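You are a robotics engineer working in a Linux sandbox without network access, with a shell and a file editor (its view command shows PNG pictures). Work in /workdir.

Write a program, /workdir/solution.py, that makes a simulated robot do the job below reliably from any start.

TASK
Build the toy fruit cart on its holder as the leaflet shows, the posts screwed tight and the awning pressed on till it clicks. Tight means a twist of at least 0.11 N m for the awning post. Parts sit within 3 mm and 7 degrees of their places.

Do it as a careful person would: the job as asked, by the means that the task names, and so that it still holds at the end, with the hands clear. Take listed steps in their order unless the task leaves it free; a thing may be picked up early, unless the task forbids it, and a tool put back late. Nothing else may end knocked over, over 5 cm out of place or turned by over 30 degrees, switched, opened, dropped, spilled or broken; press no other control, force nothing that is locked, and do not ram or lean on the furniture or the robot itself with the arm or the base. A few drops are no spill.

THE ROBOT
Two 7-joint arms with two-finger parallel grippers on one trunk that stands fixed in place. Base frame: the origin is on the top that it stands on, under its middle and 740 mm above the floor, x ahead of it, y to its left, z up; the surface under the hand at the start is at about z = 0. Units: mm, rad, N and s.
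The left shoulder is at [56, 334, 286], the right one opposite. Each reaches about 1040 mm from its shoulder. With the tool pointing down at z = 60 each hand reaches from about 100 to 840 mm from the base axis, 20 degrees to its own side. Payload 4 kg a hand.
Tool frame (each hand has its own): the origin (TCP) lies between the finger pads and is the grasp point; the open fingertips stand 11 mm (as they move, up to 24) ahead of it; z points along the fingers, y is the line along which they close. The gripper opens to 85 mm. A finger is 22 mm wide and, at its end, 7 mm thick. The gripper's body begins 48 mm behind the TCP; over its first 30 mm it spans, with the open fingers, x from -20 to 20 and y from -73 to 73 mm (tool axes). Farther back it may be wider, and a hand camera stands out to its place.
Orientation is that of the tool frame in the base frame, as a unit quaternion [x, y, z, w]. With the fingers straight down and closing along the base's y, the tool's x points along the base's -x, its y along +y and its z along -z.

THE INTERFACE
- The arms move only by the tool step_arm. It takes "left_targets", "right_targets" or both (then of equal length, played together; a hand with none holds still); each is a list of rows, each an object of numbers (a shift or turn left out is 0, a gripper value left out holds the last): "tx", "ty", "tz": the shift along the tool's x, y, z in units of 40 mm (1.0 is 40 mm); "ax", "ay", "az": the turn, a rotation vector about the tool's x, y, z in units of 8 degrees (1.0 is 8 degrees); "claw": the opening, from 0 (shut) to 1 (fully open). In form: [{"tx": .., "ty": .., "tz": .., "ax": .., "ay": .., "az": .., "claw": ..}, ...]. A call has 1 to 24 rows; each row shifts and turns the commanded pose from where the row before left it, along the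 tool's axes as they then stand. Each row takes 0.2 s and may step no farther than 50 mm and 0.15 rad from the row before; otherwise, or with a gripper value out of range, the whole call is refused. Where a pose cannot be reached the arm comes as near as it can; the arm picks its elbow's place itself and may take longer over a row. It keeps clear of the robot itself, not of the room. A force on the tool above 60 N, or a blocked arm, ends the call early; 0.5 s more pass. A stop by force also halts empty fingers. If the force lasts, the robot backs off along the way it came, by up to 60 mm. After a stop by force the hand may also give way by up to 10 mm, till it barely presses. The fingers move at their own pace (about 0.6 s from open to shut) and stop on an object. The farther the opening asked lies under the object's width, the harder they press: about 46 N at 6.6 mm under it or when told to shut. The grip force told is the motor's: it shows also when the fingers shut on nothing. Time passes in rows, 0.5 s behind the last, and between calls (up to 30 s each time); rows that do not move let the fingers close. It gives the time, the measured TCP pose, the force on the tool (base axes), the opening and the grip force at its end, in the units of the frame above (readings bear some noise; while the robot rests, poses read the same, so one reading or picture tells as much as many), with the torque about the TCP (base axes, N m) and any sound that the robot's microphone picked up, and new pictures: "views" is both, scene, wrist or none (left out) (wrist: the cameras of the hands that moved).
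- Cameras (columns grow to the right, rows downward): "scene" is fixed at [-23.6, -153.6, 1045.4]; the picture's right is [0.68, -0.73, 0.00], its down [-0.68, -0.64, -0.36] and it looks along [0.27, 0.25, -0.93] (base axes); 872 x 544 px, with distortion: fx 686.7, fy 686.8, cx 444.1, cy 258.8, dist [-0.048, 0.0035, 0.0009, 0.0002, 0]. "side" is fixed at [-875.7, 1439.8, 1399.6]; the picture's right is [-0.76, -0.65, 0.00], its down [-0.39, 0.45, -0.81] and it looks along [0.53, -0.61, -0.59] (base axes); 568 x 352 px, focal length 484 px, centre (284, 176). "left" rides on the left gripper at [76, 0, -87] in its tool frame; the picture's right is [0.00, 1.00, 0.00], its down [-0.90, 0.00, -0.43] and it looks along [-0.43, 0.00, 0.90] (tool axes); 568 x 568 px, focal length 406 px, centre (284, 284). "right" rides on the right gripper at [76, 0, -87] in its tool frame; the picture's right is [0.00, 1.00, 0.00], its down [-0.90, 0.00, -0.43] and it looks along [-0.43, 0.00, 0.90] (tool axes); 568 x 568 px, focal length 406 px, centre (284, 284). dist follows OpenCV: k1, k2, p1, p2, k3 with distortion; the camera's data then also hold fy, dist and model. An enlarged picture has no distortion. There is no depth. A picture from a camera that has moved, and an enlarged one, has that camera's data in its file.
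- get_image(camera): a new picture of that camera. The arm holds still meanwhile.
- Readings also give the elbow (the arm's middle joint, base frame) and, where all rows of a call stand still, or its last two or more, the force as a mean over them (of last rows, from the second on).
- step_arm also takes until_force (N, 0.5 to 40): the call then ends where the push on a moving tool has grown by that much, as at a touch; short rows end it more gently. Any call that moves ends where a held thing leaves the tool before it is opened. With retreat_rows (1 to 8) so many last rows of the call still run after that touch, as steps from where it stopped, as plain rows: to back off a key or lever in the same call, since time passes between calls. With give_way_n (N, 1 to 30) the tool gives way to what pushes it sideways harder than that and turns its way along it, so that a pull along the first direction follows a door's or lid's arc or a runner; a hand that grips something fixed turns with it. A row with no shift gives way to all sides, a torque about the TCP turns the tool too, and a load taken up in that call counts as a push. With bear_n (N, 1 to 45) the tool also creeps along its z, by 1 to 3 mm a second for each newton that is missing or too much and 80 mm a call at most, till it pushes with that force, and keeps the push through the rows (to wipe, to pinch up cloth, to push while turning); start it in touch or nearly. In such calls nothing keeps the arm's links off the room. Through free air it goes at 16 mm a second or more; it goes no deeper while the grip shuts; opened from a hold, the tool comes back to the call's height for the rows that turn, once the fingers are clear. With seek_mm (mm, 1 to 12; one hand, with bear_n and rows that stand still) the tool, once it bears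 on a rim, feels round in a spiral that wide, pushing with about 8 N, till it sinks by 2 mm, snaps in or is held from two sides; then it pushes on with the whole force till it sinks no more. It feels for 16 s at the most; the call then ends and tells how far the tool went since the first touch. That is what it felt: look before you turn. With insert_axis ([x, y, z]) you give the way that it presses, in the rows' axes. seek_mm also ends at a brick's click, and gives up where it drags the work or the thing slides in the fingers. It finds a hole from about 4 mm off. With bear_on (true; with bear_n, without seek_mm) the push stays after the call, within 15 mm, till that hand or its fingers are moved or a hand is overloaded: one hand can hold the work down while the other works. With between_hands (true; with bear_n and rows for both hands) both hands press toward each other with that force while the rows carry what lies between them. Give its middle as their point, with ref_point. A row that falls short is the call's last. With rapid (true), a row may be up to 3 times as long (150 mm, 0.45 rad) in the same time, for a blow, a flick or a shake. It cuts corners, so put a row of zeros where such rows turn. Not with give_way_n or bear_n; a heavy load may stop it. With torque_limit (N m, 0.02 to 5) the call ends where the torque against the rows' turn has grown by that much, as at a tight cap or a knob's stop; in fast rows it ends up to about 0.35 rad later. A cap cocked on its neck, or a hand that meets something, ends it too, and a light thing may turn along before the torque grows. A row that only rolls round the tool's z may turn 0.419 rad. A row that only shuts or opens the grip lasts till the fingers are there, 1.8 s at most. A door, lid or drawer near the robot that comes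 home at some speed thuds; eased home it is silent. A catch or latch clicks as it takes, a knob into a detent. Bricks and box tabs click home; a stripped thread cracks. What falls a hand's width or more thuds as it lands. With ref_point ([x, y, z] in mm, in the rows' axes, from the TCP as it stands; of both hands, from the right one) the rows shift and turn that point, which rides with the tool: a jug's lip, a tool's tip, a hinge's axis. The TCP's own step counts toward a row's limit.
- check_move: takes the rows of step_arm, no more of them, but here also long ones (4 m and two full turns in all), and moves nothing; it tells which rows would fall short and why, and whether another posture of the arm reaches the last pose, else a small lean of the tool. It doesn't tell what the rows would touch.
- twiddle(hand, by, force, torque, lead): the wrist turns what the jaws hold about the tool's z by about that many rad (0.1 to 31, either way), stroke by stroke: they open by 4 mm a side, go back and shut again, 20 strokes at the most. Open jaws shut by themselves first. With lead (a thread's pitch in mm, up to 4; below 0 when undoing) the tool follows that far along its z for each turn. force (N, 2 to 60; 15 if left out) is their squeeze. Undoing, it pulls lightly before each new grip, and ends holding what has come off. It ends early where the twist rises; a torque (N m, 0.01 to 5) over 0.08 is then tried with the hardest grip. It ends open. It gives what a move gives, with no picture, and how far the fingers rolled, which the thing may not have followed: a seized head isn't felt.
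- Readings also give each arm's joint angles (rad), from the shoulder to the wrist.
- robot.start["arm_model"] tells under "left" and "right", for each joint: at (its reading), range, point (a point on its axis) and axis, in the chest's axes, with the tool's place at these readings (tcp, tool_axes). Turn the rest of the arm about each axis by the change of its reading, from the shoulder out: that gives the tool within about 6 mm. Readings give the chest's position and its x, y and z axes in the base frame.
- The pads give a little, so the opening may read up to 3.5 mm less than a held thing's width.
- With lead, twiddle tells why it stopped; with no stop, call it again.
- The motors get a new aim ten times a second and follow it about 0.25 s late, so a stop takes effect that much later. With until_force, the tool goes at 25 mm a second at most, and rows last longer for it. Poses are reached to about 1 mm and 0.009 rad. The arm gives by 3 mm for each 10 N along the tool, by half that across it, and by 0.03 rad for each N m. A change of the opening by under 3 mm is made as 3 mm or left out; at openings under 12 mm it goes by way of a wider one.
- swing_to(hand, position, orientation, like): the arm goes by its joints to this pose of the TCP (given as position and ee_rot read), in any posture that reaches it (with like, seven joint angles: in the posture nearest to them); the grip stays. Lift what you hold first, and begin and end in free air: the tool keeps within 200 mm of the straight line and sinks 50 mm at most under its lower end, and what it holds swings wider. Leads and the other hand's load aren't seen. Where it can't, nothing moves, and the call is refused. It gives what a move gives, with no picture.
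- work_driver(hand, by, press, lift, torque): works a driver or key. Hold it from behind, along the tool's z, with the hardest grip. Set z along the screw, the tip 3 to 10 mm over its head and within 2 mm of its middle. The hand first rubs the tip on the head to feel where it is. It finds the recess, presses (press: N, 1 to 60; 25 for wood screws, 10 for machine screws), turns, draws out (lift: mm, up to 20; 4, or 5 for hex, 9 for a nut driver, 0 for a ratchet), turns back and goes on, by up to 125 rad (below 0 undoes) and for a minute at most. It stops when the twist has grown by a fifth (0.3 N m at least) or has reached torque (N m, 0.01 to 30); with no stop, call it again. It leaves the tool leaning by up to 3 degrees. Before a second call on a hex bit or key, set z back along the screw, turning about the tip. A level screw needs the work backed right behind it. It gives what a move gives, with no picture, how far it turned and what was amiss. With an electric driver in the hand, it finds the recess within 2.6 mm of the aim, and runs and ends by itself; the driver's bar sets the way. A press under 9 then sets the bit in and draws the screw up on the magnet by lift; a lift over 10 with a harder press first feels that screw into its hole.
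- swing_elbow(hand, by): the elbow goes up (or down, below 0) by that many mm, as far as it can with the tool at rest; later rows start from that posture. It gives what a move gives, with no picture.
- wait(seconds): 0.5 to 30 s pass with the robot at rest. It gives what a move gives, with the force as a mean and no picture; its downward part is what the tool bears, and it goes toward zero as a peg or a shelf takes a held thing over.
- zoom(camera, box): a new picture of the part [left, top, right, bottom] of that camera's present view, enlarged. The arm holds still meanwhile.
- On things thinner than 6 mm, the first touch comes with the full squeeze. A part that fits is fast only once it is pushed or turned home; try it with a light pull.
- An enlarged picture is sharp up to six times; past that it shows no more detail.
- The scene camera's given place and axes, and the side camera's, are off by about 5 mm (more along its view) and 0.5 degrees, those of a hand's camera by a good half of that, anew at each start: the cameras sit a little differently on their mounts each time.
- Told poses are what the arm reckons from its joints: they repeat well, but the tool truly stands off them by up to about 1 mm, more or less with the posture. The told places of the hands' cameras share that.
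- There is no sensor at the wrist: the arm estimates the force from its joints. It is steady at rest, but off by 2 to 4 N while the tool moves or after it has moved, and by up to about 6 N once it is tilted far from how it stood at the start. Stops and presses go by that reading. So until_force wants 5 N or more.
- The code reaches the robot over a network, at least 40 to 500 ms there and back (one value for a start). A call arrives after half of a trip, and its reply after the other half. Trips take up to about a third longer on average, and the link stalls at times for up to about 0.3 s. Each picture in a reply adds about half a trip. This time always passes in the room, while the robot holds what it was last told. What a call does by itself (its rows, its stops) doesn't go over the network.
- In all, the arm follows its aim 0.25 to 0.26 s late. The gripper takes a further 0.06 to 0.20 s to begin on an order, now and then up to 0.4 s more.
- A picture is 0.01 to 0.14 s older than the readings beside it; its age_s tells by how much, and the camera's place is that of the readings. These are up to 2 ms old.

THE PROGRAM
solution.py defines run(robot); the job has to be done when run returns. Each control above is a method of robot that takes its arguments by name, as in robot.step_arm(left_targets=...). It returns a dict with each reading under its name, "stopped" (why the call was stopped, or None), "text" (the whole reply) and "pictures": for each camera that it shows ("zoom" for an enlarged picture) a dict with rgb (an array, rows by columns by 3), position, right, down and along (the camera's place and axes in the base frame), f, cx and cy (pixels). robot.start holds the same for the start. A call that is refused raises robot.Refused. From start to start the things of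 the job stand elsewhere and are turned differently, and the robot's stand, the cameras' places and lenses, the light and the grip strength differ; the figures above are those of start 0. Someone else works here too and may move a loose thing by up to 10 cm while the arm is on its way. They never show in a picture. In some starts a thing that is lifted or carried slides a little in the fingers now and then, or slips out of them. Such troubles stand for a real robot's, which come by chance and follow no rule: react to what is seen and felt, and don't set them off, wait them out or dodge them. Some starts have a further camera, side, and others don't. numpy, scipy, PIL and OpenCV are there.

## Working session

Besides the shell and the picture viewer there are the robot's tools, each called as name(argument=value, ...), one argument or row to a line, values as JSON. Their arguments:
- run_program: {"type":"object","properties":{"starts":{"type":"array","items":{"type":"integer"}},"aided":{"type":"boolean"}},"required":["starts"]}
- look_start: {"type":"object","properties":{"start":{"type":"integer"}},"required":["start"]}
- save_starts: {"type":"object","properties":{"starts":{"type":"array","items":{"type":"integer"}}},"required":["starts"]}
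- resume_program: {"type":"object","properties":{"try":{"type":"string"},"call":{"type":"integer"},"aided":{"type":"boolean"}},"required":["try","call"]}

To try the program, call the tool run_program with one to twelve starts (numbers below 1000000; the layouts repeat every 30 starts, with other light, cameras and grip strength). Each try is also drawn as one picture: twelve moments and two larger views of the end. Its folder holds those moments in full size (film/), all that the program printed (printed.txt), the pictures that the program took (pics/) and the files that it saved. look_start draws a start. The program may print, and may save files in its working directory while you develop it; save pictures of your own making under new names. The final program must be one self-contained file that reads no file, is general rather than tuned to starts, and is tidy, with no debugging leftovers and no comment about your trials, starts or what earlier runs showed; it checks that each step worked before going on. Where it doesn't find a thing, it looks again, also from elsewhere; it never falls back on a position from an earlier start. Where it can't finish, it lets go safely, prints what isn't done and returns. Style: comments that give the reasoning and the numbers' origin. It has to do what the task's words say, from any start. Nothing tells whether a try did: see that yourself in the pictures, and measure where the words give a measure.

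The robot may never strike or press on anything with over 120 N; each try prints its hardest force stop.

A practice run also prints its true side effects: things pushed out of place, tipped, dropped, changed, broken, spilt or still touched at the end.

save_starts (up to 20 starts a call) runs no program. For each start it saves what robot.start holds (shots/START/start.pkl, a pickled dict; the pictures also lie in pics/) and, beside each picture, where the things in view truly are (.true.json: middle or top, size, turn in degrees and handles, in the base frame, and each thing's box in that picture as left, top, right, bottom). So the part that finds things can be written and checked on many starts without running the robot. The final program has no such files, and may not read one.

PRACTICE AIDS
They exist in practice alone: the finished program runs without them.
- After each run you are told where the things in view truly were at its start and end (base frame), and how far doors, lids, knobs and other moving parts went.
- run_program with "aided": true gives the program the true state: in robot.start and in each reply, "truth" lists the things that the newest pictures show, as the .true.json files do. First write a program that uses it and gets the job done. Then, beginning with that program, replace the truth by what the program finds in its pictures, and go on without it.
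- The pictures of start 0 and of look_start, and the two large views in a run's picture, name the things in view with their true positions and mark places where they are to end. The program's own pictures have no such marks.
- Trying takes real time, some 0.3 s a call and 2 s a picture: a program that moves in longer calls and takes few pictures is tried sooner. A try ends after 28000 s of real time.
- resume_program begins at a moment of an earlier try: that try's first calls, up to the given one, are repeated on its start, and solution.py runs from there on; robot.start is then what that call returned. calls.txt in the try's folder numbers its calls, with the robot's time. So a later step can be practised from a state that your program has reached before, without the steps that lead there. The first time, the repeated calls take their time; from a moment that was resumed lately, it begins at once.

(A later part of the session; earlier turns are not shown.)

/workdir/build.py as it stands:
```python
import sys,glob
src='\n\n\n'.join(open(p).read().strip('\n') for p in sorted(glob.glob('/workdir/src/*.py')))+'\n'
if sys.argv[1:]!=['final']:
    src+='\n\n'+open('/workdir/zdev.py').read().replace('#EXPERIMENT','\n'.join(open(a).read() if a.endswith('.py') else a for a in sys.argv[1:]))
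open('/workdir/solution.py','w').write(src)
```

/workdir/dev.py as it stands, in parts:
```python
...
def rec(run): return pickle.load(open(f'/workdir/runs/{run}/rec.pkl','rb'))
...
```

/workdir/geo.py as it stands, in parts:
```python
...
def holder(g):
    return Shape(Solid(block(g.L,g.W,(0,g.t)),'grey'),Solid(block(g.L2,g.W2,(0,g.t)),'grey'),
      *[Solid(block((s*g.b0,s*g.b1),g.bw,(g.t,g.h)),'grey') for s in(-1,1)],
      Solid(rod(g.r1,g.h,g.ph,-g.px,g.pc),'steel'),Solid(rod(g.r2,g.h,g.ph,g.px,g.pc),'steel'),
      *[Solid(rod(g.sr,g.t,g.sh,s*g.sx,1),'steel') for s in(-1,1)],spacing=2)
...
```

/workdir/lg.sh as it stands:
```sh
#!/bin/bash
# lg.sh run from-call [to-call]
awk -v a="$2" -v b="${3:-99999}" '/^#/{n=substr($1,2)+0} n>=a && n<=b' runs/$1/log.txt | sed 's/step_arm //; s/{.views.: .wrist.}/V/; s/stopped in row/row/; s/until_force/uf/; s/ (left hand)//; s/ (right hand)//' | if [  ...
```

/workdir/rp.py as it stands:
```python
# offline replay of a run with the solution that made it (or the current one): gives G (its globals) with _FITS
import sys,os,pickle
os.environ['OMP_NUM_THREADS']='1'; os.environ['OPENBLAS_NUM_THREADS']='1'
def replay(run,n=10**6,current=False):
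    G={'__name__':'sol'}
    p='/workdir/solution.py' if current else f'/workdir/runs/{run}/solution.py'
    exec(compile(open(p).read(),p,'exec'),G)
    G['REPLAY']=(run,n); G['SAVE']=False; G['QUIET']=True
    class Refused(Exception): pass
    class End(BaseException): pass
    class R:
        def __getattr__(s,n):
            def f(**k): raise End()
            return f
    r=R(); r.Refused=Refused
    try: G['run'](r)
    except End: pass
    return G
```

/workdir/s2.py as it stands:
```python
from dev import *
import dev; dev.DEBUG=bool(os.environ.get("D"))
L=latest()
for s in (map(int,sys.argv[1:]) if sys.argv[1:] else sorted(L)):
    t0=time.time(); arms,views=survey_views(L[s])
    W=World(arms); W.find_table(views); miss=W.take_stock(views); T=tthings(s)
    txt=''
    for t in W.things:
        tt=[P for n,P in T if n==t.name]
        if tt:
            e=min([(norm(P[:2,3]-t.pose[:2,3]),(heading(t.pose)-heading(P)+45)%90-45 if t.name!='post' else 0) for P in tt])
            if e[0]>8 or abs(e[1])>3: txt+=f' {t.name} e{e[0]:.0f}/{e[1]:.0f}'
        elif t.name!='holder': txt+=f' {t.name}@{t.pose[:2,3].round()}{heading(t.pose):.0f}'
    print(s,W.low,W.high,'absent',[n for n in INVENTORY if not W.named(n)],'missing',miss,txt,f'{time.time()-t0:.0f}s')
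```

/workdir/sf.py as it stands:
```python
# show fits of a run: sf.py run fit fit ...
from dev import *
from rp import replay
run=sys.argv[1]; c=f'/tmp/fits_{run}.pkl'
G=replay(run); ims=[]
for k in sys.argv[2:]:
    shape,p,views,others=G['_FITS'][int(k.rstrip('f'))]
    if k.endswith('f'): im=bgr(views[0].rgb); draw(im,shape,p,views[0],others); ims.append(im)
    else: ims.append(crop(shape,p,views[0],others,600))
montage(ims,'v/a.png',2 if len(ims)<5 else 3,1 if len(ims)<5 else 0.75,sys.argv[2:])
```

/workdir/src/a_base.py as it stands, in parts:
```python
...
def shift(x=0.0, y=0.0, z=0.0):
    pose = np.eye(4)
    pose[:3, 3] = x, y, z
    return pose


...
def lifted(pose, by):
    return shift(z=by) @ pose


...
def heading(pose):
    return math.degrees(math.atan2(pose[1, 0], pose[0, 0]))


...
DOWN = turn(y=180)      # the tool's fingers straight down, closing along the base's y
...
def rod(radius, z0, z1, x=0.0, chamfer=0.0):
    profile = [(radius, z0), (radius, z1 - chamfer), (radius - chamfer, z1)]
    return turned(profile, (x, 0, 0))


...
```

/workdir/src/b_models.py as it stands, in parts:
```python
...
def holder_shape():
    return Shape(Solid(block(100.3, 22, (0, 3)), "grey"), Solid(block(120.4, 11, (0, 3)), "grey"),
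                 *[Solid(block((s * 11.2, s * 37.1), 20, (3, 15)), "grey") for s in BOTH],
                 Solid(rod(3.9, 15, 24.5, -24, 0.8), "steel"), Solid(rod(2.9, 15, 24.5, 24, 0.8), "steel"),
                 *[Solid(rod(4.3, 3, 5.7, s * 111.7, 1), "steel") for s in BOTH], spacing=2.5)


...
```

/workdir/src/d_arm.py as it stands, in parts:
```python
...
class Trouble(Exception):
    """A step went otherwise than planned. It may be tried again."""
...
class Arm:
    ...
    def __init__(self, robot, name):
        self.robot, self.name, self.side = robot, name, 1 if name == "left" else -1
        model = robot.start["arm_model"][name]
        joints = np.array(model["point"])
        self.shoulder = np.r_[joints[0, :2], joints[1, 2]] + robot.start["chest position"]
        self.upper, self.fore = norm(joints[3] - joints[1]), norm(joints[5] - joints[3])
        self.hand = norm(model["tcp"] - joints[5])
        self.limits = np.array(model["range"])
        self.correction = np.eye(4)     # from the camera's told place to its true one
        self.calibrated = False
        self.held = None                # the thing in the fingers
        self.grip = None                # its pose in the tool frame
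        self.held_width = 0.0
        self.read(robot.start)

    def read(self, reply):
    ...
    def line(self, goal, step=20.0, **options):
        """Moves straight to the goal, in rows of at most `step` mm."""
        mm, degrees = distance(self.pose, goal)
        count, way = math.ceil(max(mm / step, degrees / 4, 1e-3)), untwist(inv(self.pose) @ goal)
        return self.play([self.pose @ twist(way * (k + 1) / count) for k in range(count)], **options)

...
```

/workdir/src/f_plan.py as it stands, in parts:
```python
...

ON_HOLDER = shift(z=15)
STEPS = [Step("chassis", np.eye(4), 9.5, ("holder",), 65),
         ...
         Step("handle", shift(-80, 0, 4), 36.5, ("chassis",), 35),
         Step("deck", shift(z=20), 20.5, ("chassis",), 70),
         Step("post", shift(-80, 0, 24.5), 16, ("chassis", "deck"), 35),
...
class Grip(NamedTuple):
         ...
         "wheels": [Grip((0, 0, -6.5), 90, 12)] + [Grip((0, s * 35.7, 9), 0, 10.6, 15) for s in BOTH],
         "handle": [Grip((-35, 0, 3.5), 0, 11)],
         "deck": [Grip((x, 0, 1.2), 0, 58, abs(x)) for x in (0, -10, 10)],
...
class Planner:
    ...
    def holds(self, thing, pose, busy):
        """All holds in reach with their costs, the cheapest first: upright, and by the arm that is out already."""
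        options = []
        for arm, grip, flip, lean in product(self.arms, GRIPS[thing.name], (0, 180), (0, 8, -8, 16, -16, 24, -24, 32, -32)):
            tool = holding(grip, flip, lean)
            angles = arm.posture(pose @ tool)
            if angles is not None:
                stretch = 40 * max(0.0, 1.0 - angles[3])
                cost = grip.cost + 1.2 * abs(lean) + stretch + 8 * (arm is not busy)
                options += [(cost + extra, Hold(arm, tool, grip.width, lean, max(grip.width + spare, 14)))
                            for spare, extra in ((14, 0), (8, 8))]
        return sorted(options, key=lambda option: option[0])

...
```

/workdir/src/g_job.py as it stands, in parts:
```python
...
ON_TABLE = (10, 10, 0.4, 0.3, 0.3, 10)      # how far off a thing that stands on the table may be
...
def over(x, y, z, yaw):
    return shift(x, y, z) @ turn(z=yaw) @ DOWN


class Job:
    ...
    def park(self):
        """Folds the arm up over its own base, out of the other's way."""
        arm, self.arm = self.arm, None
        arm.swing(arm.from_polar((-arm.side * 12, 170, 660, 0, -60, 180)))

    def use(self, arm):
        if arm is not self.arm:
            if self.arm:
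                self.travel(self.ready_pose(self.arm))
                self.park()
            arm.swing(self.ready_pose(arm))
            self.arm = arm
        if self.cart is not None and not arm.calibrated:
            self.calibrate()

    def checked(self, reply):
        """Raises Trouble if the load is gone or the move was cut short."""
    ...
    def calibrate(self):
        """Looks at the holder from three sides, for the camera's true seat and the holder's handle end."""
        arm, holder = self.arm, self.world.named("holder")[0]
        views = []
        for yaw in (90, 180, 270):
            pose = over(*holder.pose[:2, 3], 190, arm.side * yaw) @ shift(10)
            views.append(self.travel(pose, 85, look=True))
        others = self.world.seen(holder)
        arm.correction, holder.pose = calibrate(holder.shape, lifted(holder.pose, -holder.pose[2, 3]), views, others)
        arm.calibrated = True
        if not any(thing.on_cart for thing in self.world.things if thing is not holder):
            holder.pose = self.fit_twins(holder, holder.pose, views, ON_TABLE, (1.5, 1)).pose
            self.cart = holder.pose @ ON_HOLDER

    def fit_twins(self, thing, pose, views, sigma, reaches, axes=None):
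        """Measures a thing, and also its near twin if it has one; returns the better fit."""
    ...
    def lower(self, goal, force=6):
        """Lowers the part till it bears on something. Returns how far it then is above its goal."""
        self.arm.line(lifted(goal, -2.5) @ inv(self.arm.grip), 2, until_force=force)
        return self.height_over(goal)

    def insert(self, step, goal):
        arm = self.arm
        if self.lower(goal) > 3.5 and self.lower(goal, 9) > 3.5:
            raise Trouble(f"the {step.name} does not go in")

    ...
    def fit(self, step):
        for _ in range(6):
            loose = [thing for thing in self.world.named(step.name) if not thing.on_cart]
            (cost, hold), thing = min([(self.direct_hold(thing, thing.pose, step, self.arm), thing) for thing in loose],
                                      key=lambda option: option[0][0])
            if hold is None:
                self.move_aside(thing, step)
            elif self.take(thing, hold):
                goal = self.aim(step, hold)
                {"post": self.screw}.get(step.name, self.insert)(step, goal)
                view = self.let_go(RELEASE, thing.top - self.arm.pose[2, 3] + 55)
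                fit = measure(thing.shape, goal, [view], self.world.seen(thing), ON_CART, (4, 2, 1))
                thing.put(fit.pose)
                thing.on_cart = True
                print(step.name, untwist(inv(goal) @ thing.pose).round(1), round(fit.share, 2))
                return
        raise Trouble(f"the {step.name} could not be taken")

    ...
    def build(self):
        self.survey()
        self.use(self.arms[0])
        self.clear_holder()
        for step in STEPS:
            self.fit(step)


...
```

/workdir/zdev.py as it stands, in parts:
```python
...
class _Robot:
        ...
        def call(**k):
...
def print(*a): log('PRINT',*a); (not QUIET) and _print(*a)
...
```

```bash
cd /workdir && M=1 W=400 ./lg.sh 016_start9 117 | grep -v get_image
```

```text
#117 twiddle right n0 {'by': 12, 'force': 15, 'lead': 1.25, 'torque': 0.12} t=354 [342.0 110.5 142.0 y122.1 t1.1] w24.4 F[ 0.8 -0.9  1.4] M[0.11 0.16 0.  ]  fingers rolled: 12.008 | strokes: 5
     [('cart chassi', [345.0, 30.0, 37.0], -89.0, 0), ('awning post', [343.0, 110.0, 99.0], 80.0, 0)]
#119 twiddle right n0 {'by': 12, 'force': 15, 'lead': 1.25, 'torque': 0.12} t=411 [340.9 110.5 142.2 y154.2 t2.1] w24.4 F[ 0.4 -0.5  1.8] M[0.14 0.12 0.12]  fingers rolled: 12.008 | strokes: 5
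     [('cart chassi', [345.0, 30.0, 37.0], -89.0, 0), ('awning post', [343.0, 110.0, 97.0], 114.0, 0)]
dict_keys(['stopped', 'text', 'clock', 'left_position', 'left_ee_rot', 'left_contact_force', 'left_mean force', 'left_ft_torque', 'left_gripper_width', 'left_gripper_force', 'left_joint angles', 'left_elbow', 'right_position', 'right_ee_rot', 'right_contact_force', 'right_mean force', 'right_ft_torque', 'right_gripper_width', 'right_gripper_force', 'right_joint angles', 'right_elbow', 'chest posit
#121 right n15  t=415 [341.0 110.6 142.7 y-145.5 t2.2] w24.4 F[0.  0.3 2.2] M[-0.02  0.07  0.03]  
#122 right n1  t=416 [341.0 110.6 142.7 y-145.7 t2.2] w16.1 F[0.1 0.1 2.1] M[0.04 0.12 0.04]  
#123 right n4 {'torque_limit': 0.25} t=417 [341.1 110.6 142.6 y-153.4 t2.2] w16.1 F[ 1.  -0.2  1.4] M[-0.03  0.23  0.  ]  
     [('cart chassi', [345.0, 30.0, 37.0], -89.0, 0), ('awning post', [343.0, 111.0, 97.0], 106.0, 0)]
#125 right n4 {'torque_limit': 0.25} t=419 [341.2 110.6 142.6 y-161.6 t2.2] w16.1 F[-0.3  0.8  1.4] M[-0.11 -0.04 -0.07]  
     [('cart chassi', [345.0, 30.0, 37.0], -89.0, 0), ('awning post', [343.0, 110.0, 97.0], 98.0, 0)]
#127 right n4 {'torque_limit': 0.25} t=420 [341.4 110.4 142.7 y-169.4 t2.2] w16.1 F[0.5 0.8 0.1] M[-0.11  0.05  0.02]  
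     [('cart chassi', [345.0, 30.0, 37.0], -89.0, 0), ('awning post', [343.0, 110.0, 97.0], 90.0, 0)]
#129 right n4 {'torque_limit': 0.25} t=422 [341.2 110.5 142.7 y-177.4 t2.2] w16.1 F[0.3 0.8 1.7] M[-0.13  0.08 -0.07]  
     [('cart chassi', [345.0, 30.0, 37.0], -89.0, 0), ('awning post', [343.0, 110.0, 97.0], 82.0, 0)]
#131 right n4 {'torque_limit': 0.25} t=424 [341.3 110.5 142.7 y174.6 t2.2] w16.1 F[0.6 1.7 0.7] M[-0.14  0.11  0.1 ]  
     [('cart chassi', [345.0, 30.0, 37.0], -89.0, 0), ('awning post', [343.0, 110.0, 97.0], 74.0, 0)]
#133 right n4 {'torque_limit': 0.25} t=426 [341.4 110.4 143.0 y166.6 t2.1] w16.1 F[1.8 0.2 1.2] M[-0.03  0.16  0.01]  
     [('cart chassi', [345.0, 30.0, 37.0], -89.0, 0), ('awning post', [343.0, 110.0, 97.0], 66.0, 0)]
#135 right n4 {'torque_limit': 0.25} t=428 [341.3 110.6 142.8 y158.5 t2.4] w16.1 F[0.9 1.3 2.5] M[-0.03  0.02  0.05]  
     [('cart chassi', [345.0, 30.0, 37.0], -89.0, 0), ('awning post', [343.0, 110.0, 97.0], 58.0, 0)]
#137 right n4 {'torque_limit': 0.25} t=430 [341.8 110.2 143.4 y150.6 t2.3] w16.1 F[1.1 0.7 4. ] M[-0.02  0.04  0.18]  
     [('cart chassi', [345.0, 30.0, 37.0], -89.0, 0), ('awning post', [344.0, 109.0, 97.0], 50.0, 0)]
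#139 right n4 {'torque_limit': 0.25} t=431 [341.2 110.7 143.1 y142.6 t2.3] w16.1 F[-0.2  0.5  3.1] M[-0.04 -0.09  0.24]  
     [('cart chassi', [345.0, 30.0, 37.0], -90.0, 1), ('awning post', [343.0, 110.0, 97.0], 44.0, 1)]
#141 right n4 {'torque_limit': 0.25} t=433 [341.1 111.0 143.2 y134.9 t2.1] w15.6 F[-0.4  1.6  3.2] M[-0.09  0.04  0.13]  
     [('cart chassi', [344.0, 30.0, 37.0], -91.0, 2), ('awning post', [343.0, 110.0, 97.0], 42.0, 2)]
#143 right n4 {'torque_limit': 0.25} t=434 [341.0 110.9 143.1 y130.5 t2.1] w15.6 F[-1.3  0.3  2.6] M[ 0.13 -0.02 -0.01] row 3: the torque grew by the amount asked 
     [('cart chassi', [344.0, 30.0, 37.0], -90.0, 2), ('awning post', [343.0, 110.0, 97.0], 41.0, 2)]
#145 right n1  t=435 [341.5 111.2 143.5 y129.0 t2.5] w15.6 F[1.  0.8 0.2] M[0.06 0.04 0.22]  
     [('cart chassi', [344.0, 30.0, 37.0], -91.0, 2), ('awning post', [344.0, 110.0, 98.0], 39.0, 2)]
#147 right n1  t=436 [341.7 111.4 143.4 y127.4 t2.5] w15.6 F[0.4 0.7 0.9] M[-0.08 -0.01  0.24]  
     [('cart chassi', [344.0, 30.0, 37.0], -91.0, 2), ('awning post', [344.0, 110.0, 98.0], 38.0, 2)]
#149 right n1  t=437 [341.8 111.6 143.4 y125.5 t2.5] w15.6 F[0.8 1.7 0.3] M[-0.18  0.11  0.26]  
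     [('cart chassi', [344.0, 30.0, 37.0], -91.0, 2), ('awning post', [344.0, 110.0, 98.0], 37.0, 2)]
#151 right n1  t=438 [341.5 111.5 143.5 y123.3 t2.4] w15.6 F[1.2 0.7 1.2] M[0.07 0.04 0.36]  
     [('cart chassi', [344.0, 30.0, 37.0], -91.0, 2), ('awning post', [344.0, 110.0, 98.0], 37.0, 2)]
#153 right n1  t=439 [341.3 111.6 143.5 y121.2 t2.4] w16.1 F[1.  1.1 0.3] M[-0.01 -0.05  0.3 ]  
     [('cart chassi', [344.0, 30.0, 37.0], -91.0, 2), ('awning post', [344.0, 110.0, 98.0], 36.0, 2)]
!! TROUBLE done
Trouble('done')
```

```bash
cd /workdir
cat fitgeo.py | head -60
```

```text
import pickle,sys,types,json,os
from geo import *
exec(open('src/c_vision.py').read())
from montage import montage
def camera(p):
    T=np.eye(4); T[:3,:3]=Rotation.from_matrix(np.c_[p['right'],p['down'],p['along']]).as_matrix(); T[:3,3]=p['position']; return T
def tool(r,h):
    T=np.eye(4); T[:3,:3]=Rotation.from_quat(r[h+'_ee_rot']).as_matrix(); T[:3,3]=r[h+'_position']; return T
def Tw(w): return math.sqrt(57**2-(w/2-6.5)**2)-33
def fingers(w):
    t=Tw(w); S=[]
    for s in(-1,1):
        S+=[Solid(block(11,(s*w/2,s*(w/2+7)),(t-38,t))),Solid(block(8,(s*(w/2+7),s*(w/2+14)),(t-40,t-5))),Solid(np.r_[block(19,(s*(w/2+1),s*(w/2+33)),(t-48,t-36)),block(19,(s*8,s*72),(-85,-60))])]
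    return Shape(*S)
def load(f): return pickle.load(open('runs/'+f+'.pkl','rb'))
def views(name):
    truth0=dict(chassis=shift(228,403)@turn(z=-174),wheel=shift(283,280,24.5)@turn(z=144),handle=shift(187,94)@turn(z=107)@shift(33),deck=shift(432,80)@turn(z=-96),sign=shift(422,265,4)@turn(z=-101),awning=shift(506,-148)@turn(z=-10),post=shift(438,-332),punnet=shift(331,-336)@turn(z=-38),holder=shift(342,80)@turn(z=-90))
    truth3=dict(chassis=shift(307,241)@turn(z=-88),wheel=shift(420,373,24.5)@turn(z=15),deck=shift(459,-172)@turn(z=-87),sign=shift(382,153,4)@turn(z=-83))
    out=[]
    for k in 'ab':
        p,r=load(f'005_start0/{name}_{k}'); out.append([View(p,camera(p)),truth0[name]])
    if name=='holder':
        for k in range(3):
            p,r=load(f'007_start0/holder_s{k}'); out.append([View(p,camera(p),[(fingers(r['left_gripper_width']),tool(r,'left'))]),truth0[name]])
        return out
    run,tr=('008_start3',truth3) if name in truth3 else ('007_start0',truth0)
    h='right' if name in('deck','awning','post','punnet') else 'left'
    p,r=load(f'{run}/{name}_pre'); out.append([View(p,camera(p),[(fingers(r[h+'_gripper_width']),tool(r,h))]),tr[name]])
    grip=inv(shift(z=-75)@tool(r,h))@tr[name]
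    for k in('hand','s0','s1','s2'):
        p,r=load(f'{run}/{name}_{k}'); out.append([View(p,camera(p),[(fingers(r[h+'_gripper_width']),tool(r,h))]),tool(r,h)@grip])
    return out
def grad(v):
    L=np.log(v.rgb+15); gx=cv2.Sobel(L,cv2.CV_32F,1,0)/8; gy=cv2.Sobel(L,cv2.CV_32F,0,1)/8; return gx,gy
def prof(v,pix,n,R):
    s=np.arange(-R,R+.01,.5); P=pix[:,None]+s[None,:,None]*n[:,None]
    g=v.sample(v.g[0],P)*n[:,None,:1]+v.sample(v.g[1],P)*n[:,None,1:]
    return s,norm(g,axis=2)
def match(shape,T,v,R,sil=False):
    P,n,a,b=visible_edges(shape,T,v); pix=v.project(carry(T,P))
    if sil: k=a!=b; P,n,pix=P[k],n[k],pix[k]
    s,g=prof(v,pix,n,R); sc=g*np.exp(-.5*(s/(R*.7))**2)
    pk=np.zeros_like(g,bool); pk[:,1:-1]=(g[:,1:-1]>=g[:,:-2])&(g[:,1:-1]>g[:,2:]); sc=sc*pk
    i=np.clip(sc.argmax(1),1,len(s)-2); r=np.arange(len(i)); ok=(sc.max(1)>0.02)
    d=s[i]+.25*(g[r,i-1]-g[r,i+1])/np.minimum(g[r,i-1]-2*g[r,i]+g[r,i+1],-1e-9)
    return P[ok],n[ok],(pix+n*d[:,None])[ok],d[ok],len(P)
def fitpose(shape,T,v,Rs):
    for R in Rs:
        P,n,q,d,_=match(shape,T,v,R,R>5); C=shift(*shape.middle); Ci=inv(C)
        x=least_squares(lambda x:((v.project(carry(T@C@twist(x)@Ci,P))-q)*n).sum(1),[2,2,2,.5,.5,.5] if R<=5 else [2,2,2,.05,.05,.05],np.zeros(6),R/4)
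        T=T@C@twist(x)@Ci
    return T
def coarse(shape,T,v):
    P,n,a,b=visible_edges(shape,T,v); k=a!=b; P,n=P[k],n[k]; pix=v.project(carry(T,P)); z=carry(inv(v.camera)@T,shape.middle)[2]; R=8*v.f/z
    best=(-1,0,0)
    for du in np.arange(-R,R,1.5):
        Q=pix[None]+np.stack([np.full(len(np.arange(-R,R,1.5)),du),np.arange(-R,R,1.5)],1)[:,None]
        g=np.minimum(norm(v.sample(v.gb[0],Q)*n[None,:,:1]+v.sample(v.gb[1],Q)*n[None,:,1:],axis=2),.08).mean(1)
        if g.max()>best[0]: best=(g.max(),du,np.arange(-R,R,1.5)[g.argmax()])
    return shift(*(v.camera[:3,:2]@np.array(best[1:])*z/v.f))@T
```

```bash
cd /workdir && python3 - <<'EOF'
p='src/b_models.py'; s=open(p).read()
s=s.replace("20, (3, 15)), \"grey\")","20, (3, 16)), \"grey\")").replace("rod(3.9, 15, 24.5, -24, 0.8)","rod(3.9, 16, 25.5, -24, 0.8)").replace("rod(2.9, 15, 24.5, 24, 0.8)","rod(2.9, 16, 25.5, 24, 0.8)")
open(p,'w').write(s)
p='src/f_plan.py'; s=open(p).read()
s=s.replace("ON_HOLDER = shift(z=15)","ON_HOLDER = shift(z=16)").replace("13.8)","14)").replace("shift(z=20), 20.5","shift(z=21), 20").replace(", 24.5)",", 26)").replace("z=109.5","z=111").replace("z=130.5","z=132")
s=s.replace('''"handle": [Grip((-35, 0, 3.5), 0, 11)],''','''"handle": [Grip((x, 0, 3.5), 0, 11, abs(x + 35)) for x in (-35, -27)] + [Grip((-64, 0, 3.5), 0, 43, 25)],''')
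s=s.replace("(0, 8, -8, 16, -16, 24, -24, 32, -32)","range(-48, 49, 8)")
open(p,'w').write(s)
p='src/g_job.py'; s=open(p).read()
s=s.replace('''        if self.cart is not None and not arm.calibrated:
            self.calibrate()
''','')
s=s.replace('''        for yaw in (90, 180, 270):
            pose = over(*holder.pose[:2, 3], 190, arm.side * yaw) @ shift(10)
''','''        for yaw, z in ((90, 250), (90, 100), (180, 170), (270, 100), (270, 250)):
            pose = over(*holder.pose[:2, 3], z, arm.side * yaw) @ shift(0.3 * (z - 100) - 10)
''')
s=s.replace('''        arm.calibrated = True
        if not any(thing.on_cart for thing in self.world.things if thing is not holder):
            holder.pose = self.fit_twins(holder, holder.pose, views, ON_TABLE, (1.5, 1)).pose
            self.cart = holder.pose @ ON_HOLDER
''','''        holder.pose = self.fit_twins(holder, holder.pose, views, ON_TABLE, (1.5, 1)).pose
        self.cart = holder.pose @ ON_HOLDER
''')
s=s.replace('''        self.use(self.arms[0])
''','''        for arm in reversed(self.arms):
            self.use(arm)
            self.calibrate()
''')
s=s.replace('''        self.lower(goal)
        raise Trouble("screw")''','''        arm = self.arm
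        if self.lower(goal) > 10:
            raise Trouble("the post does not go onto its stud")
        arm.held, axis, rolled, stops = None, arm.pose[:3, 3], 0.0, 0
        while stops < 2 and rolled < 45:
            reply = arm.read(self.robot.twiddle(hand=arm.name, by=9, force=15, lead=1.25, torque=0.2))
            rolled += reply["fingers rolled"]
            stops += bool(reply["stopped"])
            arm.line(over(*axis, heading(arm.pose @ inv(DOWN))))

    def press(self, step, goal):
        arm = self.arm
        for force in (6, 12, 20, 30, 40):
            arm.line(lifted(goal, -14) @ inv(arm.grip), 1.5, until_force=force)''')
s=s.replace('{"post": self.screw}','{"post": self.screw, "awning": self.press}')
open(p,'w').write(s)
p='src/d_arm.py'; s=open(p).read()
s=s.replace("        self.calibrated = False\n","")
open(p,'w').write(s)
EOF
python3 build.py QUIET=True; python3 -c "
from dev import *
r=rec('015_start9')[124][2]; print({k:v for k,v in r.items() if not k.startswith(('left','right','chest','text'))})"
```

```text
{'stopped': 'the twist at the wrist rose to the torque asked for', 'clock': 447.3, 'fingers rolled': 2.496, 'strokes': 4, 'truth': [{'name': 'cart chassis', 'centre': [345.0, 30.0, 37.0], 'size': [186.0, 58.0, 41.0], 'yaw': -89.0, 'tilt': 0, 'foot_top_z': [16.0, 57.0]}, {'name': 'wheel set', 'centre': [343.0, 80.0, 30.0], 'size': [49.0, 82.0, 49.0], 'yaw': 92.0, 'tilt': 22, 'foot_top_z': [-2.0, 63.0]}, {'name': 'wheel set', 'centre': [345.0, -20.0, 30.0], 'size': [49.0, 82.0, 49.0], 'yaw': 92.0, 'tilt': 0, 'foot_top_z': [6.0, 55.0]}, {'name': 'pull handle', 'centre': [340.0, 143.0, 28.0], 'size': [88.0, 43.0, 16.0], 'yaw': -86.0, 'tilt': 1, 'foot_top_z': [20.0, 37.0]}, {'name': 'cart deck', 'centre': [345.0, 30.0, 42.0], 'size': [186.0,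 58.0, 10.0], 'yaw': 91.0, 'tilt': 0, 'foot_top_z': [37.0, 47.0]}, {'name': 'purple fruit punnet', 'centre': [183.0, -334.0, 15.0], 'size': [40.0, 44.0, 30.0], 'yaw': -116.0, 'tilt': 0, 'foot_top_z': [0.0, 30.0]}, {'name': 'orange fruit punnet', 'centre': [237.0, -32.0, 15.0], 'size': [40.0, 44.0, 30.0], 'yaw': -33.0, 'tilt': 0, 'foot_top_z': [0.0, 30.0]}, {'name': 'green fruit punnet', 'centre': [131.0, -80.0, 15.0], 'size': [40.0, 44.0, 30.0], 'yaw': 56.0, 'tilt': 0, 'foot_top_z': [0.0, 30.0]}, {'name': 'fruit sign', 'centre': [450.0, 169.0, 25.0], 'size': [58.0, 5.0, 42.0], 'yaw': -76.0, 'tilt': 0, 'foot_top_z': [4.0, 46.0]}, {'name': 'awning post', 'centre': [378.0, -251.0, 55.0], 'size': [22.0, 22.0, 110.0], 'yaw': -106.0, 'tilt': 0, 'foot_top_z': [0.0, 110.0]}, {'name': 'awning post', 'centre': [343.0, 110.0, 97.0], 'size': [22.0, 22.0, 110.0], 'yaw': 44.0, 'tilt': 0, 'foot_top_z': [42.0, 152.0]}, {'name': 'striped awning', 'centre': [592.0, -212.0, 18.0], 'size': [186.0, 90.0, 35.0], 'yaw': 111.0, 'tilt': 0, 'foot_top_z': [0.0, 35.0]}, {'name': 'sign rest', 'centre': [450.0, 169.0, 7.0], 'size': [60.0, 44.0, 14.0], 'yaw': -76.0, 'tilt': 0, 'foot_top_z': [0.0, 14.0]}, {'name': 'wheel rest', 'centre': [425.0, 330.0, 15.0], 'size': [130.0, 54.0, 30.0], 'yaw': -90.0, 'tilt': 0, 'foot_top_z': [0.0, 30.0]}, {'name': 'leaflet', 'centre': [619.0, 170.0, 133.0], 'size': [420.0, 193.0, 265.0], 'yaw': -90.0, 'tilt': 0, 'foot_top_z': [0.0, 265.0]}], 'pictures': {}}
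```

run_program(
  starts=[6,9,2,7],
)

```text
start 6: the program ran to its end; ended at 176 s after 50 calls; force stops 0; side effects: cart chassis is still touched; picture: runs/017_start6/film.png
truly, at the start (base frame, mm): cart chassis middle [306.0, 215.0, 21.0], turned -89.0 degrees; wheel set middle [435.0, 379.0, 25.0], turned 63.0 degrees; wheel set middle [76.0, 169.0, 25.0], turned -92.0 degrees; pull handle middle [95.0, -3.0, 8.0], turned 104.0 degrees; cart deck middle [437.0, -133.0, 5.0], turned -92.0 degrees; purple fruit punnet middle [178.0, -172.0, 15.0], turned 36.0 degrees; orange fruit punnet middle [216.0, -323.0, 15.0], turned 170.0 degrees; green fruit punnet middle [514.0, -245.0, 15.0], turned -97.0 degrees; fruit sign middle [450.0, 34.0, 25.0], turned -77.0 degrees; awning post middle [366.0, -264.0, 55.0], turned -65.0 degrees; awning post middle [358.0, -401.0, 55.0], turned -115.0 degrees; striped awning middle [590.0, -362.0, 18.0], turned -160.0 degrees; leaflet middle [612.0, 73.0, 133.0], turned -90.0 degrees; sign rest middle [450.0, 34.0, 7.0], turned -77.0 degrees; wheel rest middle [437.0, 238.0, 15.0], turned -66.0 degrees
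truly, at the end (base frame, mm): cart chassis middle [347.0, -72.0, 46.0], turned -90.0 degrees; wheel set middle [435.0, 379.0, 25.0], turned 63.0 degrees; wheel set middle [76.0, 169.0, 25.0], turned -92.0 degrees; pull handle middle [95.0, -3.0, 8.0], turned 104.0 degrees; cart deck middle [437.0, -133.0, 5.0], turned -92.0 degrees; purple fruit punnet middle [178.0, -172.0, 15.0], turned 36.0 degrees; orange fruit punnet middle [216.0, -323.0, 15.0], turned 170.0 degrees; green fruit punnet middle [514.0, -245.0, 15.0], turned -97.0 degrees; fruit sign middle [450.0, 34.0, 25.0], turned -77.0 degrees; awning post middle [366.0, -264.0, 55.0], turned -65.0 degrees; awning post middle [358.0, -401.0, 55.0], turned -115.0 degrees; striped awning middle [590.0, -362.0, 18.0], turned -160.0 degrees; sign rest middle [450.0, 34.0, 7.0], turned -77.0 degrees; leaflet middle [612.0, 73.0, 133.0], turned -90.0 degrees; wheel rest middle [437.0, 238.0, 15.0], turned -66.0 degrees
EXC Trouble('the chassis does not go in')

start 9: the program ran to its end; ended at 255 s after 93 calls; force stops 0; side effects: cart handle is still touched; picture: runs/017_start9/film.png
truly, at the start (base frame, mm): cart chassis middle [327.0, 304.0, 21.0], turned 98.0 degrees; wheel set middle [198.0, 121.0, 25.0], turned 33.0 degrees; wheel set middle [64.0, 124.0, 25.0], turned 104.0 degrees; pull handle middle [219.0, 297.0, 8.0], turned 171.0 degrees; cart deck middle [455.0, 19.0, 5.0], turned -94.0 degrees; purple fruit punnet middle [183.0, -334.0, 15.0], turned -116.0 degrees; orange fruit punnet middle [237.0, -32.0, 15.0], turned -33.0 degrees; green fruit punnet middle [131.0, -80.0, 15.0], turned 56.0 degrees; fruit sign middle [450.0, 169.0, 25.0], turned -76.0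 degrees; awning post middle [378.0, -251.0, 55.0], turned -106.0 degrees; awning post middle [341.0, -302.0, 55.0], turned -51.0 degrees; striped awning middle [592.0, -212.0, 18.0], turned 111.0 degrees; wheel rest middle [425.0, 330.0, 15.0], turned -90.0 degrees; leaflet middle [619.0, 170.0, 133.0], turned -90.0 degrees; taped carton middle [650.0, 520.0, 55.0], turned -88.0 degrees; sign rest middle [450.0, 169.0, 7.0], turned -76.0 degrees
truly, at the end (base frame, mm): cart chassis middle [345.0, 32.0, 41.0], turned -89.0 degrees; wheel set middle [343.0, 82.0, 29.0], turned 91.0 degrees; wheel set middle [345.0, -17.0, 41.0], turned 91.0 degrees; pull handle middle [343.0, 146.0, 38.0], turned -89.0 degrees; cart deck middle [455.0, 19.0, 5.0], turned -94.0 degrees; purple fruit punnet middle [183.0, -334.0, 15.0], turned -116.0 degrees; orange fruit punnet middle [237.0, -32.0, 15.0], turned -33.0 degrees; green fruit punnet middle [131.0, -80.0, 15.0], turned 56.0 degrees; fruit sign middle [450.0, 169.0, 25.0], turned -76.0 degrees; awning post middle [378.0, -251.0, 55.0], turned -106.0 degrees; awning post middle [341.0, -302.0, 55.0], turned -51.0 degrees; striped awning middle [592.0, -212.0, 18.0], turned 111.0 degrees; sign rest middle [450.0, 169.0, 7.0], turned -76.0 degrees; wheel rest middle [425.0, 330.0, 15.0], turned -90.0 degrees; leaflet middle [619.0, 170.0, 133.0], turned -90.0 degrees
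EXC Trouble('the handle does not go in')

start 2: the program ran to its end; ended at 320 s after 105 calls; force stops 0; side effects: none; picture: runs/017_start2/film.png
truly, at the start (base frame, mm): cart chassis middle [207.0, 241.0, 21.0], turned 76.0 degrees; wheel set middle [335.0, 215.0, 25.0], turned -50.0 degrees; wheel set middle [320.0, 361.0, 25.0], turned -65.0 degrees; pull handle middle [251.0, -96.0, 8.0], turned -160.0 degrees; cart deck middle [441.0, 9.0, 5.0], turned -82.0 degrees; purple fruit punnet middle [539.0, -305.0, 15.0], turned -78.0 degrees; orange fruit punnet middle [171.0, -1.0, 15.0], turned 112.0 degrees; green fruit punnet middle [381.0, -412.0, 15.0], turned -176.0 degrees; fruit sign middle [453.0, 189.0, 25.0], turned -100.0 degrees; awning post middle [307.0, -300.0, 55.0], turned -94.0 degrees; awning post middle [374.0, -287.0, 55.0], turned -62.0 degrees; striped awning middle [566.0, -177.0, 18.0], turned -15.0 degrees; leaflet middle [615.0, 126.0, 133.0], turned -89.0 degrees; sign rest middle [453.0, 189.0, 7.0], turned -100.0 degrees; wheel rest middle [425.0, 330.0, 15.0], turned -90.0 degrees
truly, at the end (base frame, mm): cart chassis middle [345.0, 30.0, 37.0], turned -90.0 degrees; wheel set middle [343.0, 80.0, 30.0], turned -90.0 degrees; wheel set middle [344.0, -21.0, 30.0], turned -90.0 degrees; pull handle middle [345.0, 143.0, 28.0], turned -90.0 degrees; cart deck middle [441.0, 9.0, 5.0], turned -82.0 degrees; purple fruit punnet middle [539.0, -305.0, 15.0], turned -78.0 degrees; orange fruit punnet middle [171.0, -1.0, 15.0], turned 112.0 degrees; green fruit punnet middle [381.0, -412.0, 15.0], turned -176.0 degrees; fruit sign middle [453.0, 189.0, 25.0], turned -100.0 degrees; awning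 post middle [307.0, -300.0, 55.0], turned -94.0 degrees; awning post middle [374.0, -287.0, 55.0], turned -62.0 degrees; striped awning middle [566.0, -177.0, 18.0], turned -15.0 degrees; sign rest middle [453.0, 189.0, 7.0], turned -100.0 degrees; wheel rest middle [425.0, 330.0, 15.0], turned -90.0 degrees; leaflet middle [615.0, 126.0, 133.0], turned -89.0 degrees
EXC Trouble('there is no way to take the deck')

start 7: the program ran to its end; ended at 286 s after 102 calls; force stops 0; side effects: none; picture: runs/017_start7/film.png
truly, at the start (base frame, mm): cart chassis middle [292.0, 271.0, 21.0], turned -88.0 degrees; wheel set middle [422.0, 505.0, 25.0], turned 4.0 degrees; wheel set middle [412.0, 282.0, 26.0], turned -81.0 degrees; pull handle middle [167.0, 255.0, 8.0], turned 109.0 degrees; cart deck middle [430.0, -15.0, 5.0], turned -95.0 degrees; purple fruit punnet middle [215.0, -308.0, 15.0], turned 56.0 degrees; orange fruit punnet middle [203.0, 22.0, 15.0], turned -158.0 degrees; green fruit punnet middle [171.0, -146.0, 15.0], turned 8.0 degrees; fruit sign middle [444.0, 172.0, 25.0], turned -77.0 degrees; awning post middle [361.0, -169.0, 55.0], turned -110.0 degrees; awning post middle [295.0, -330.0, 55.0], turned -56.0 degrees; striped awning middle [586.0, -271.0, 18.0], turned 47.0 degrees; taped carton middle [650.0, 520.0, 55.0], turned -88.0 degrees; wheel rest middle [407.0, 318.0, 15.0], turned -81.0 degrees; sign rest middle [444.0, 172.0, 7.0], turned -77.0 degrees; leaflet middle [614.0, 155.0, 133.0], turned -89.0 degrees
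truly, at the end (base frame, mm): cart chassis middle [345.0, 30.0, 37.0], turned -90.0 degrees; wheel set middle [343.0, 80.0, 30.0], turned 90.0 degrees; wheel set middle [346.0, -20.0, 30.0], turned 90.0 degrees; pull handle middle [167.0, 255.0, 8.0], turned 109.0 degrees; cart deck middle [430.0, -15.0, 5.0], turned -95.0 degrees; purple fruit punnet middle [215.0, -308.0, 15.0], turned 56.0 degrees; orange fruit punnet middle [203.0, 22.0, 15.0], turned -158.0 degrees; green fruit punnet middle [171.0, -146.0, 15.0], turned 8.0 degrees; fruit sign middle [444.0, 172.0, 25.0], turned -77.0 degrees; awning post middle [361.0, -169.0, 55.0], turned -110.0 degrees; awning post middle [295.0, -330.0, 55.0], turned -56.0 degrees; striped awning middle [586.0, -271.0, 18.0], turned 47.0 degrees
EXC Trouble('no clear way for the hand')
```

```bash
cd /workdir && ./lg.sh 017_start6 23; echo; ./lg.sh 017_start9 81; echo; ./lg.sh 017_start2 105; echo; ./lg.sh 017_start7 98
```

```text
#23 right n10 V t=91 [347.7 -96.2 250.0 y90.2 t0.0] w85.2 F[-0.3  1.  -0.3]  
   fit_twins holder [344.5 -63.2 0.1 y90.0 t0.3] d[ 0.   -0.15  0.1  -0.25 -0.09  0.03] share 0.69 score 0.19 fit0
   fit_twins holder [344.5 -63.4 0.3 y-90.0 t0.5] d[ 0.01 -0.22  0.22 -0.17 -0.06  0.  ] share 0.71 score 0.19 fit1
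#24 right n24  t=97 [327.2 -172.5 380.0 y-127.5 t0.0] w85.2 F[-0.6  1.1 -1.9]  
#25 right n6  t=99 [319.6 -190.4 380.3 y-90.2 t0.1] w85.2 F[-1.2  0.7 -0.5]  
#26 swing_to right n0  t=103 [488.5 -238.9 791.0 y-168.1 t60.3] w85.2 F[-1.6  1.2 -0.6]  
#27 swing_to left n0  t=107 [320.0 190.0 379.5 y90.1 t0.1] w85.2 F[ 2.   0.1 -1.3]  
== calibrate
#28 left n17 V t=111 [344.1 -98.0 249.8 y90.2 t0.3] w85.2 F[-1.  -0.8 -0.5]  
#29 left n10 V t=114 [344.1 -54.0 100.1 y89.6 t0.2] w85.2 F[ 1.3 -0.7 -1.8]  
#30 left n18 V t=118 [355.4 -63.0 169.5 y179.8 t0.2] w85.2 F[-0.8 -0.3 -0.4]  
#31 left n18 V t=123 [344.6 -72.7 100.1 y-89.8 t0.2] w85.2 F[ 1.7 -1.1 -0.3]  
#32 left n10 V t=125 [344.0 -28.4 249.9 y-89.9 t0.3] w85.2 F[ 0.3 -0.4 -0.1]  
   fit_twins holder [344.4 -68.5 -0.2 y89.6 t0.4] d[ 0.03 -0.31 -0.24 -0.05  0.07 -0.  ] share 0.75 score 0.23 fit2
   fit_twins holder [344.3 -68.7 -0.3 y-90.4 t0.4] d[-0.03 -0.1  -0.14 -0.05 -0.04  0.01] share 0.79 score 0.24 fit3
== fit chassis
== take chassis[304.5 218.2 0.0 y91.1 t0.0] right lean0 w58 o72
#33 left n24  t=132 [337.8 144.0 380.5 y133.3 t0.1] w85.2 F[ 0.1  0.4 -1. ]  
#34 left n7  t=134 [320.5 190.7 380.3 y90.1 t0.5] w85.2 F[-1.9 -1.8 -2.8]  
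#35 swing_to left n0  t=138 [488.7 238.7 790.8 y167.4 t60.0] w85.2 F[-0.5 -0.4 -0.3]  
#36 swing_to right n0  t=142 [319.8 -189.8 379.8 y-89.9 t0.2] w85.2 F[-0.1  0.2 -1.2]  
#37 right n24  t=147 [302.6 212.6 378.6 y90.8 t0.5] w71.9 F[-1.1  0.5 -1.5]  
#38 right n12 V t=150 [304.8 216.9 83.8 y91.0 t0.4] w71.9 F[-1.5  1.  -0.6]  
   fit_twins chassis [305.6 213.2 2.1 y91.4 t0.1] d[ 1.17 -4.94  2.07  0.03  0.09  0.36] share 0.51 score 0.12 fit4
   fit_twins chassis [305.5 213.4 3.9 y-88.6 t0.2] d[-0.04  0.15  1.8   0.02  0.08  0.01] share 0.73 score 0.25 fit5
== take chassis[305.5 213.4 3.9 y-88.6 t0.2] right lean0 w58 o72
#39 right n24  t=156 [305.6 214.5 88.3 y-110.2 t0.3] w71.9 F[-0.5  1.8 -0.7]  
#40 right n5 V t=158 [306.1 214.1 88.2 y-88.5 t0.4] w71.9 F[-0.3  0.  -0.5]  
   fit_twins chassis [304.9 218.3 5.5 y-88.5 t0.3] d[-0.61  4.97  1.58 -0.33 -0.07  0.06] share 0.89 score 0.34 fit6
   fit_twins chassis [304.9 218.3 5.9 y91.5 t0.3] d[-0.03  0.04  0.43  0.03 -0.05 -0.  ] share 0.79 score 0.33 fit7
#41 right n1  t=159 [305.5 218.3 73.8 y-88.5 t0.3] w72.5 F[ 0.6  0.8 -0.4]  
#42 right n11 {'uf': 10} t=162 [304.1 217.8 32.5 y-88.5 t0.2] w71.9 F[-0.5  0.5 -0.6]  
#43 right n1  t=163 [304.6 218.1 32.9 y-88.4 t0.1] w58.0 F[-1.6 -0.5  0. ]  
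#44 right n5  t=165 [305.1 218.2 62.4 y-88.5 t0.2] w58.0 F[ 0.  -0.1 -1.6]  
== aim chassis right lean0 w58 o72
#45 right n15 V t=169 [278.8 -68.7 78.4 y-90.3 t0.7] w58.0 F[-0.4  1.  -1.1]  
   see_load chassis [278.2 -68.3 51.4 y-90.3 t0.8] d[ 0.52 -0.5  -0.47 -0.13  0.03 -0.19] share 0.95 score 0.37 fit8
   see_cart guide [346.6 -67.9 16.9 y-90.1 t1.3] d[ 2.37  0.6   1.23 -0.3  -1.06  0.27] share 0.58 score 0.18 fit9
#46 right n6  t=171 [347.3 -68.5 78.9 y-90.3 t1.2] w58.0 F[ 0.3  1.  -2.4]  
#47 right n4 V t=172 [346.4 -67.8 61.2 y-90.2 t1.1] w58.0 F[-0.6  0.9 -1.1]  
   see_load chassis [346.6 -67.2 34.2 y-90.2 t1.4] d[ 0.12  0.07  0.02 -0.06 -0.02  0.13] share 0.80 score 0.34 fit10
#48 right n1  t=173 [346.5 -68.1 58.0 y-89.8 t1.2] w58.0 F[-0.2  1.4 -1.8]  
== insert chassis 
#49 right n9 {'uf': 6} t=174 [346.5 -68.3 58.2 y-89.7 t1.2] w58.0 F[-0.5  1.4 -0.5] row 2: TOUCH 
#50 right n9 {'uf': 9} t=176 [346.5 -68.3 58.1 y-89.7 t1.2] w58.0 F[-0.1  1.2  0.8] row 3: TOUCH 
!! TROUBLE the chassis does not go in
Trouble('the chassis does not go in')

#81 right n1  t=233 [221.2 298.2 48.9 y170.6 t0.3] w24.7 F[-0.3 -1.1  2.1]  
#82 right n6 {'uf': 10} t=235 [220.8 297.4 26.7 y170.6 t0.3] w24.7 F[-0.6 -0.9  2.6]  
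#83 right n1  t=236 [220.8 297.5 27.0 y170.6 t0.3] w10.9 F[-0.3 -0.9  2.4]  
#84 right n5  t=238 [221.1 297.5 58.2 y170.6 t0.3] w10.9 F[ 0.3 -0.6  0.3]  
== aim handle right lean0 w11 o25
#85 right n19 V t=243 [310.6 146.7 110.2 y-89.6 t0.5] w10.9 F[-0.7 -0.1  0.6]  
   see_load handle [310.9 112.9 83.4 y-89.7 t0.8] d[ 0.98 -0.12  0.03 -0.21 -0.38  0.22] share 0.90 score 0.35 fit21
   see_cart guide [345.0 32.0 17.9 y-89.4 t0.3] d[-1.01  0.17  0.02  0.22  0.5   0.3 ] share 0.94 score 0.36 fit22
#86 right n3  t=244 [343.9 145.6 110.3 y-89.7 t0.6] w10.9 F[-0.2  0.   0.2]  
#87 right n4 V t=246 [344.0 145.4 94.2 y-89.2 t0.5] w10.9 F[-0.3 -0.5  0.2]  
   see_load handle [344.6 111.8 67.1 y-89.4 t0.6] d[-0.19  0.34 -0.21 -0.27  0.43  0.08] share 0.75 score 0.33 fit23
#88 right n1  t=246 [344.4 145.7 89.6 y-89.2 t0.9] w10.9 F[-1.   0.1  0.6]  
#89 right n1  t=247 [343.1 146.1 88.4 y-89.2 t0.8] w10.9 F[-0.5 -0.4  0.7]  
#90 right n1  t=248 [344.3 145.8 87.9 y-89.2 t0.8] w10.9 F[1.3 0.5 0.8]  
#91 right n1  t=249 [344.3 145.2 89.4 y-89.2 t0.5] w10.9 F[ 0.8 -0.1  0.1]  
== insert handle 
#92 right n22 {'uf': 6} t=253 [343.5 147.5 60.3 y-89.2 t1.0] w10.9 F[-0.4  0.7  2.2] row 19: TOUCH 
#93 right n7 {'uf': 9} t=255 [343.6 147.9 56.4 y-89.2 t0.8] w10.9 F[-0.1 -1.1  2. ] row 7: TOUCH 
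!! TROUBLE the handle does not go in
Trouble('the handle does not go in')

#105 left n4 V t=320 [344.6 144.4 90.4 y-89.4 t0.4] w14.8 F[-0.3  0.3  0.7]  
   fit handle [344.9 109.4 23.8 y-90.1 t3.7] d[ 0.36  0.21 -1.23 -4.1  -0.46 -0.28] share 0.69 score 0.38 fit27
PRINT handle [ 0.3  0.2  1.1  0.4 -4.1 -0.3] 0.69
== fit deck
== move_aside deck[439.9 12.7 -0.0 y98.1 t0.0] deck
!! TROUBLE there is no way to take the deck
Trouble('there is no way to take the deck')

#98 left n2  t=273 [308.8 -18.5 73.4 y90.5 t1.1] w13.7 F[-0.7  2.9 -2. ]  
#99 left n4 V t=274 [309.4 -20.1 111.8 y90.5 t1.1] w13.7 F[ 0.1  1.1 -1.5]  
   fit wheels [345.2 -20.9 34.5 y-89.4 t0.2] d[ 1.   -0.73  2.15  0.    0.3   0.36] share 0.60 score 0.28 fit26
PRINT wheels [ 0.7  1.   2.1 -0.3 -0.1  0.4] 0.6
== fit handle
== take handle[149.6 285.3 0.0 y109.3 t0.0] right lean0 w11 o25
#100 left n17  t=278 [319.7 189.5 381.1 y89.8 t0.3] w13.7 F[-2.6  2.8 -2.1]  
#101 swing_to left n0  t=282 [489.1 239.0 790.8 y167.4 t60.0] w13.7 F[-1.9 -0.1 -5.8]  
#102 swing_to right n0  t=286 [319.5 -190.2 380.5 y-90.2 t0.1] w62.5 F[ 0.  -0.6  0. ]  
!! TROUBLE no clear way for the hand
Trouble('no clear way for the hand')
```

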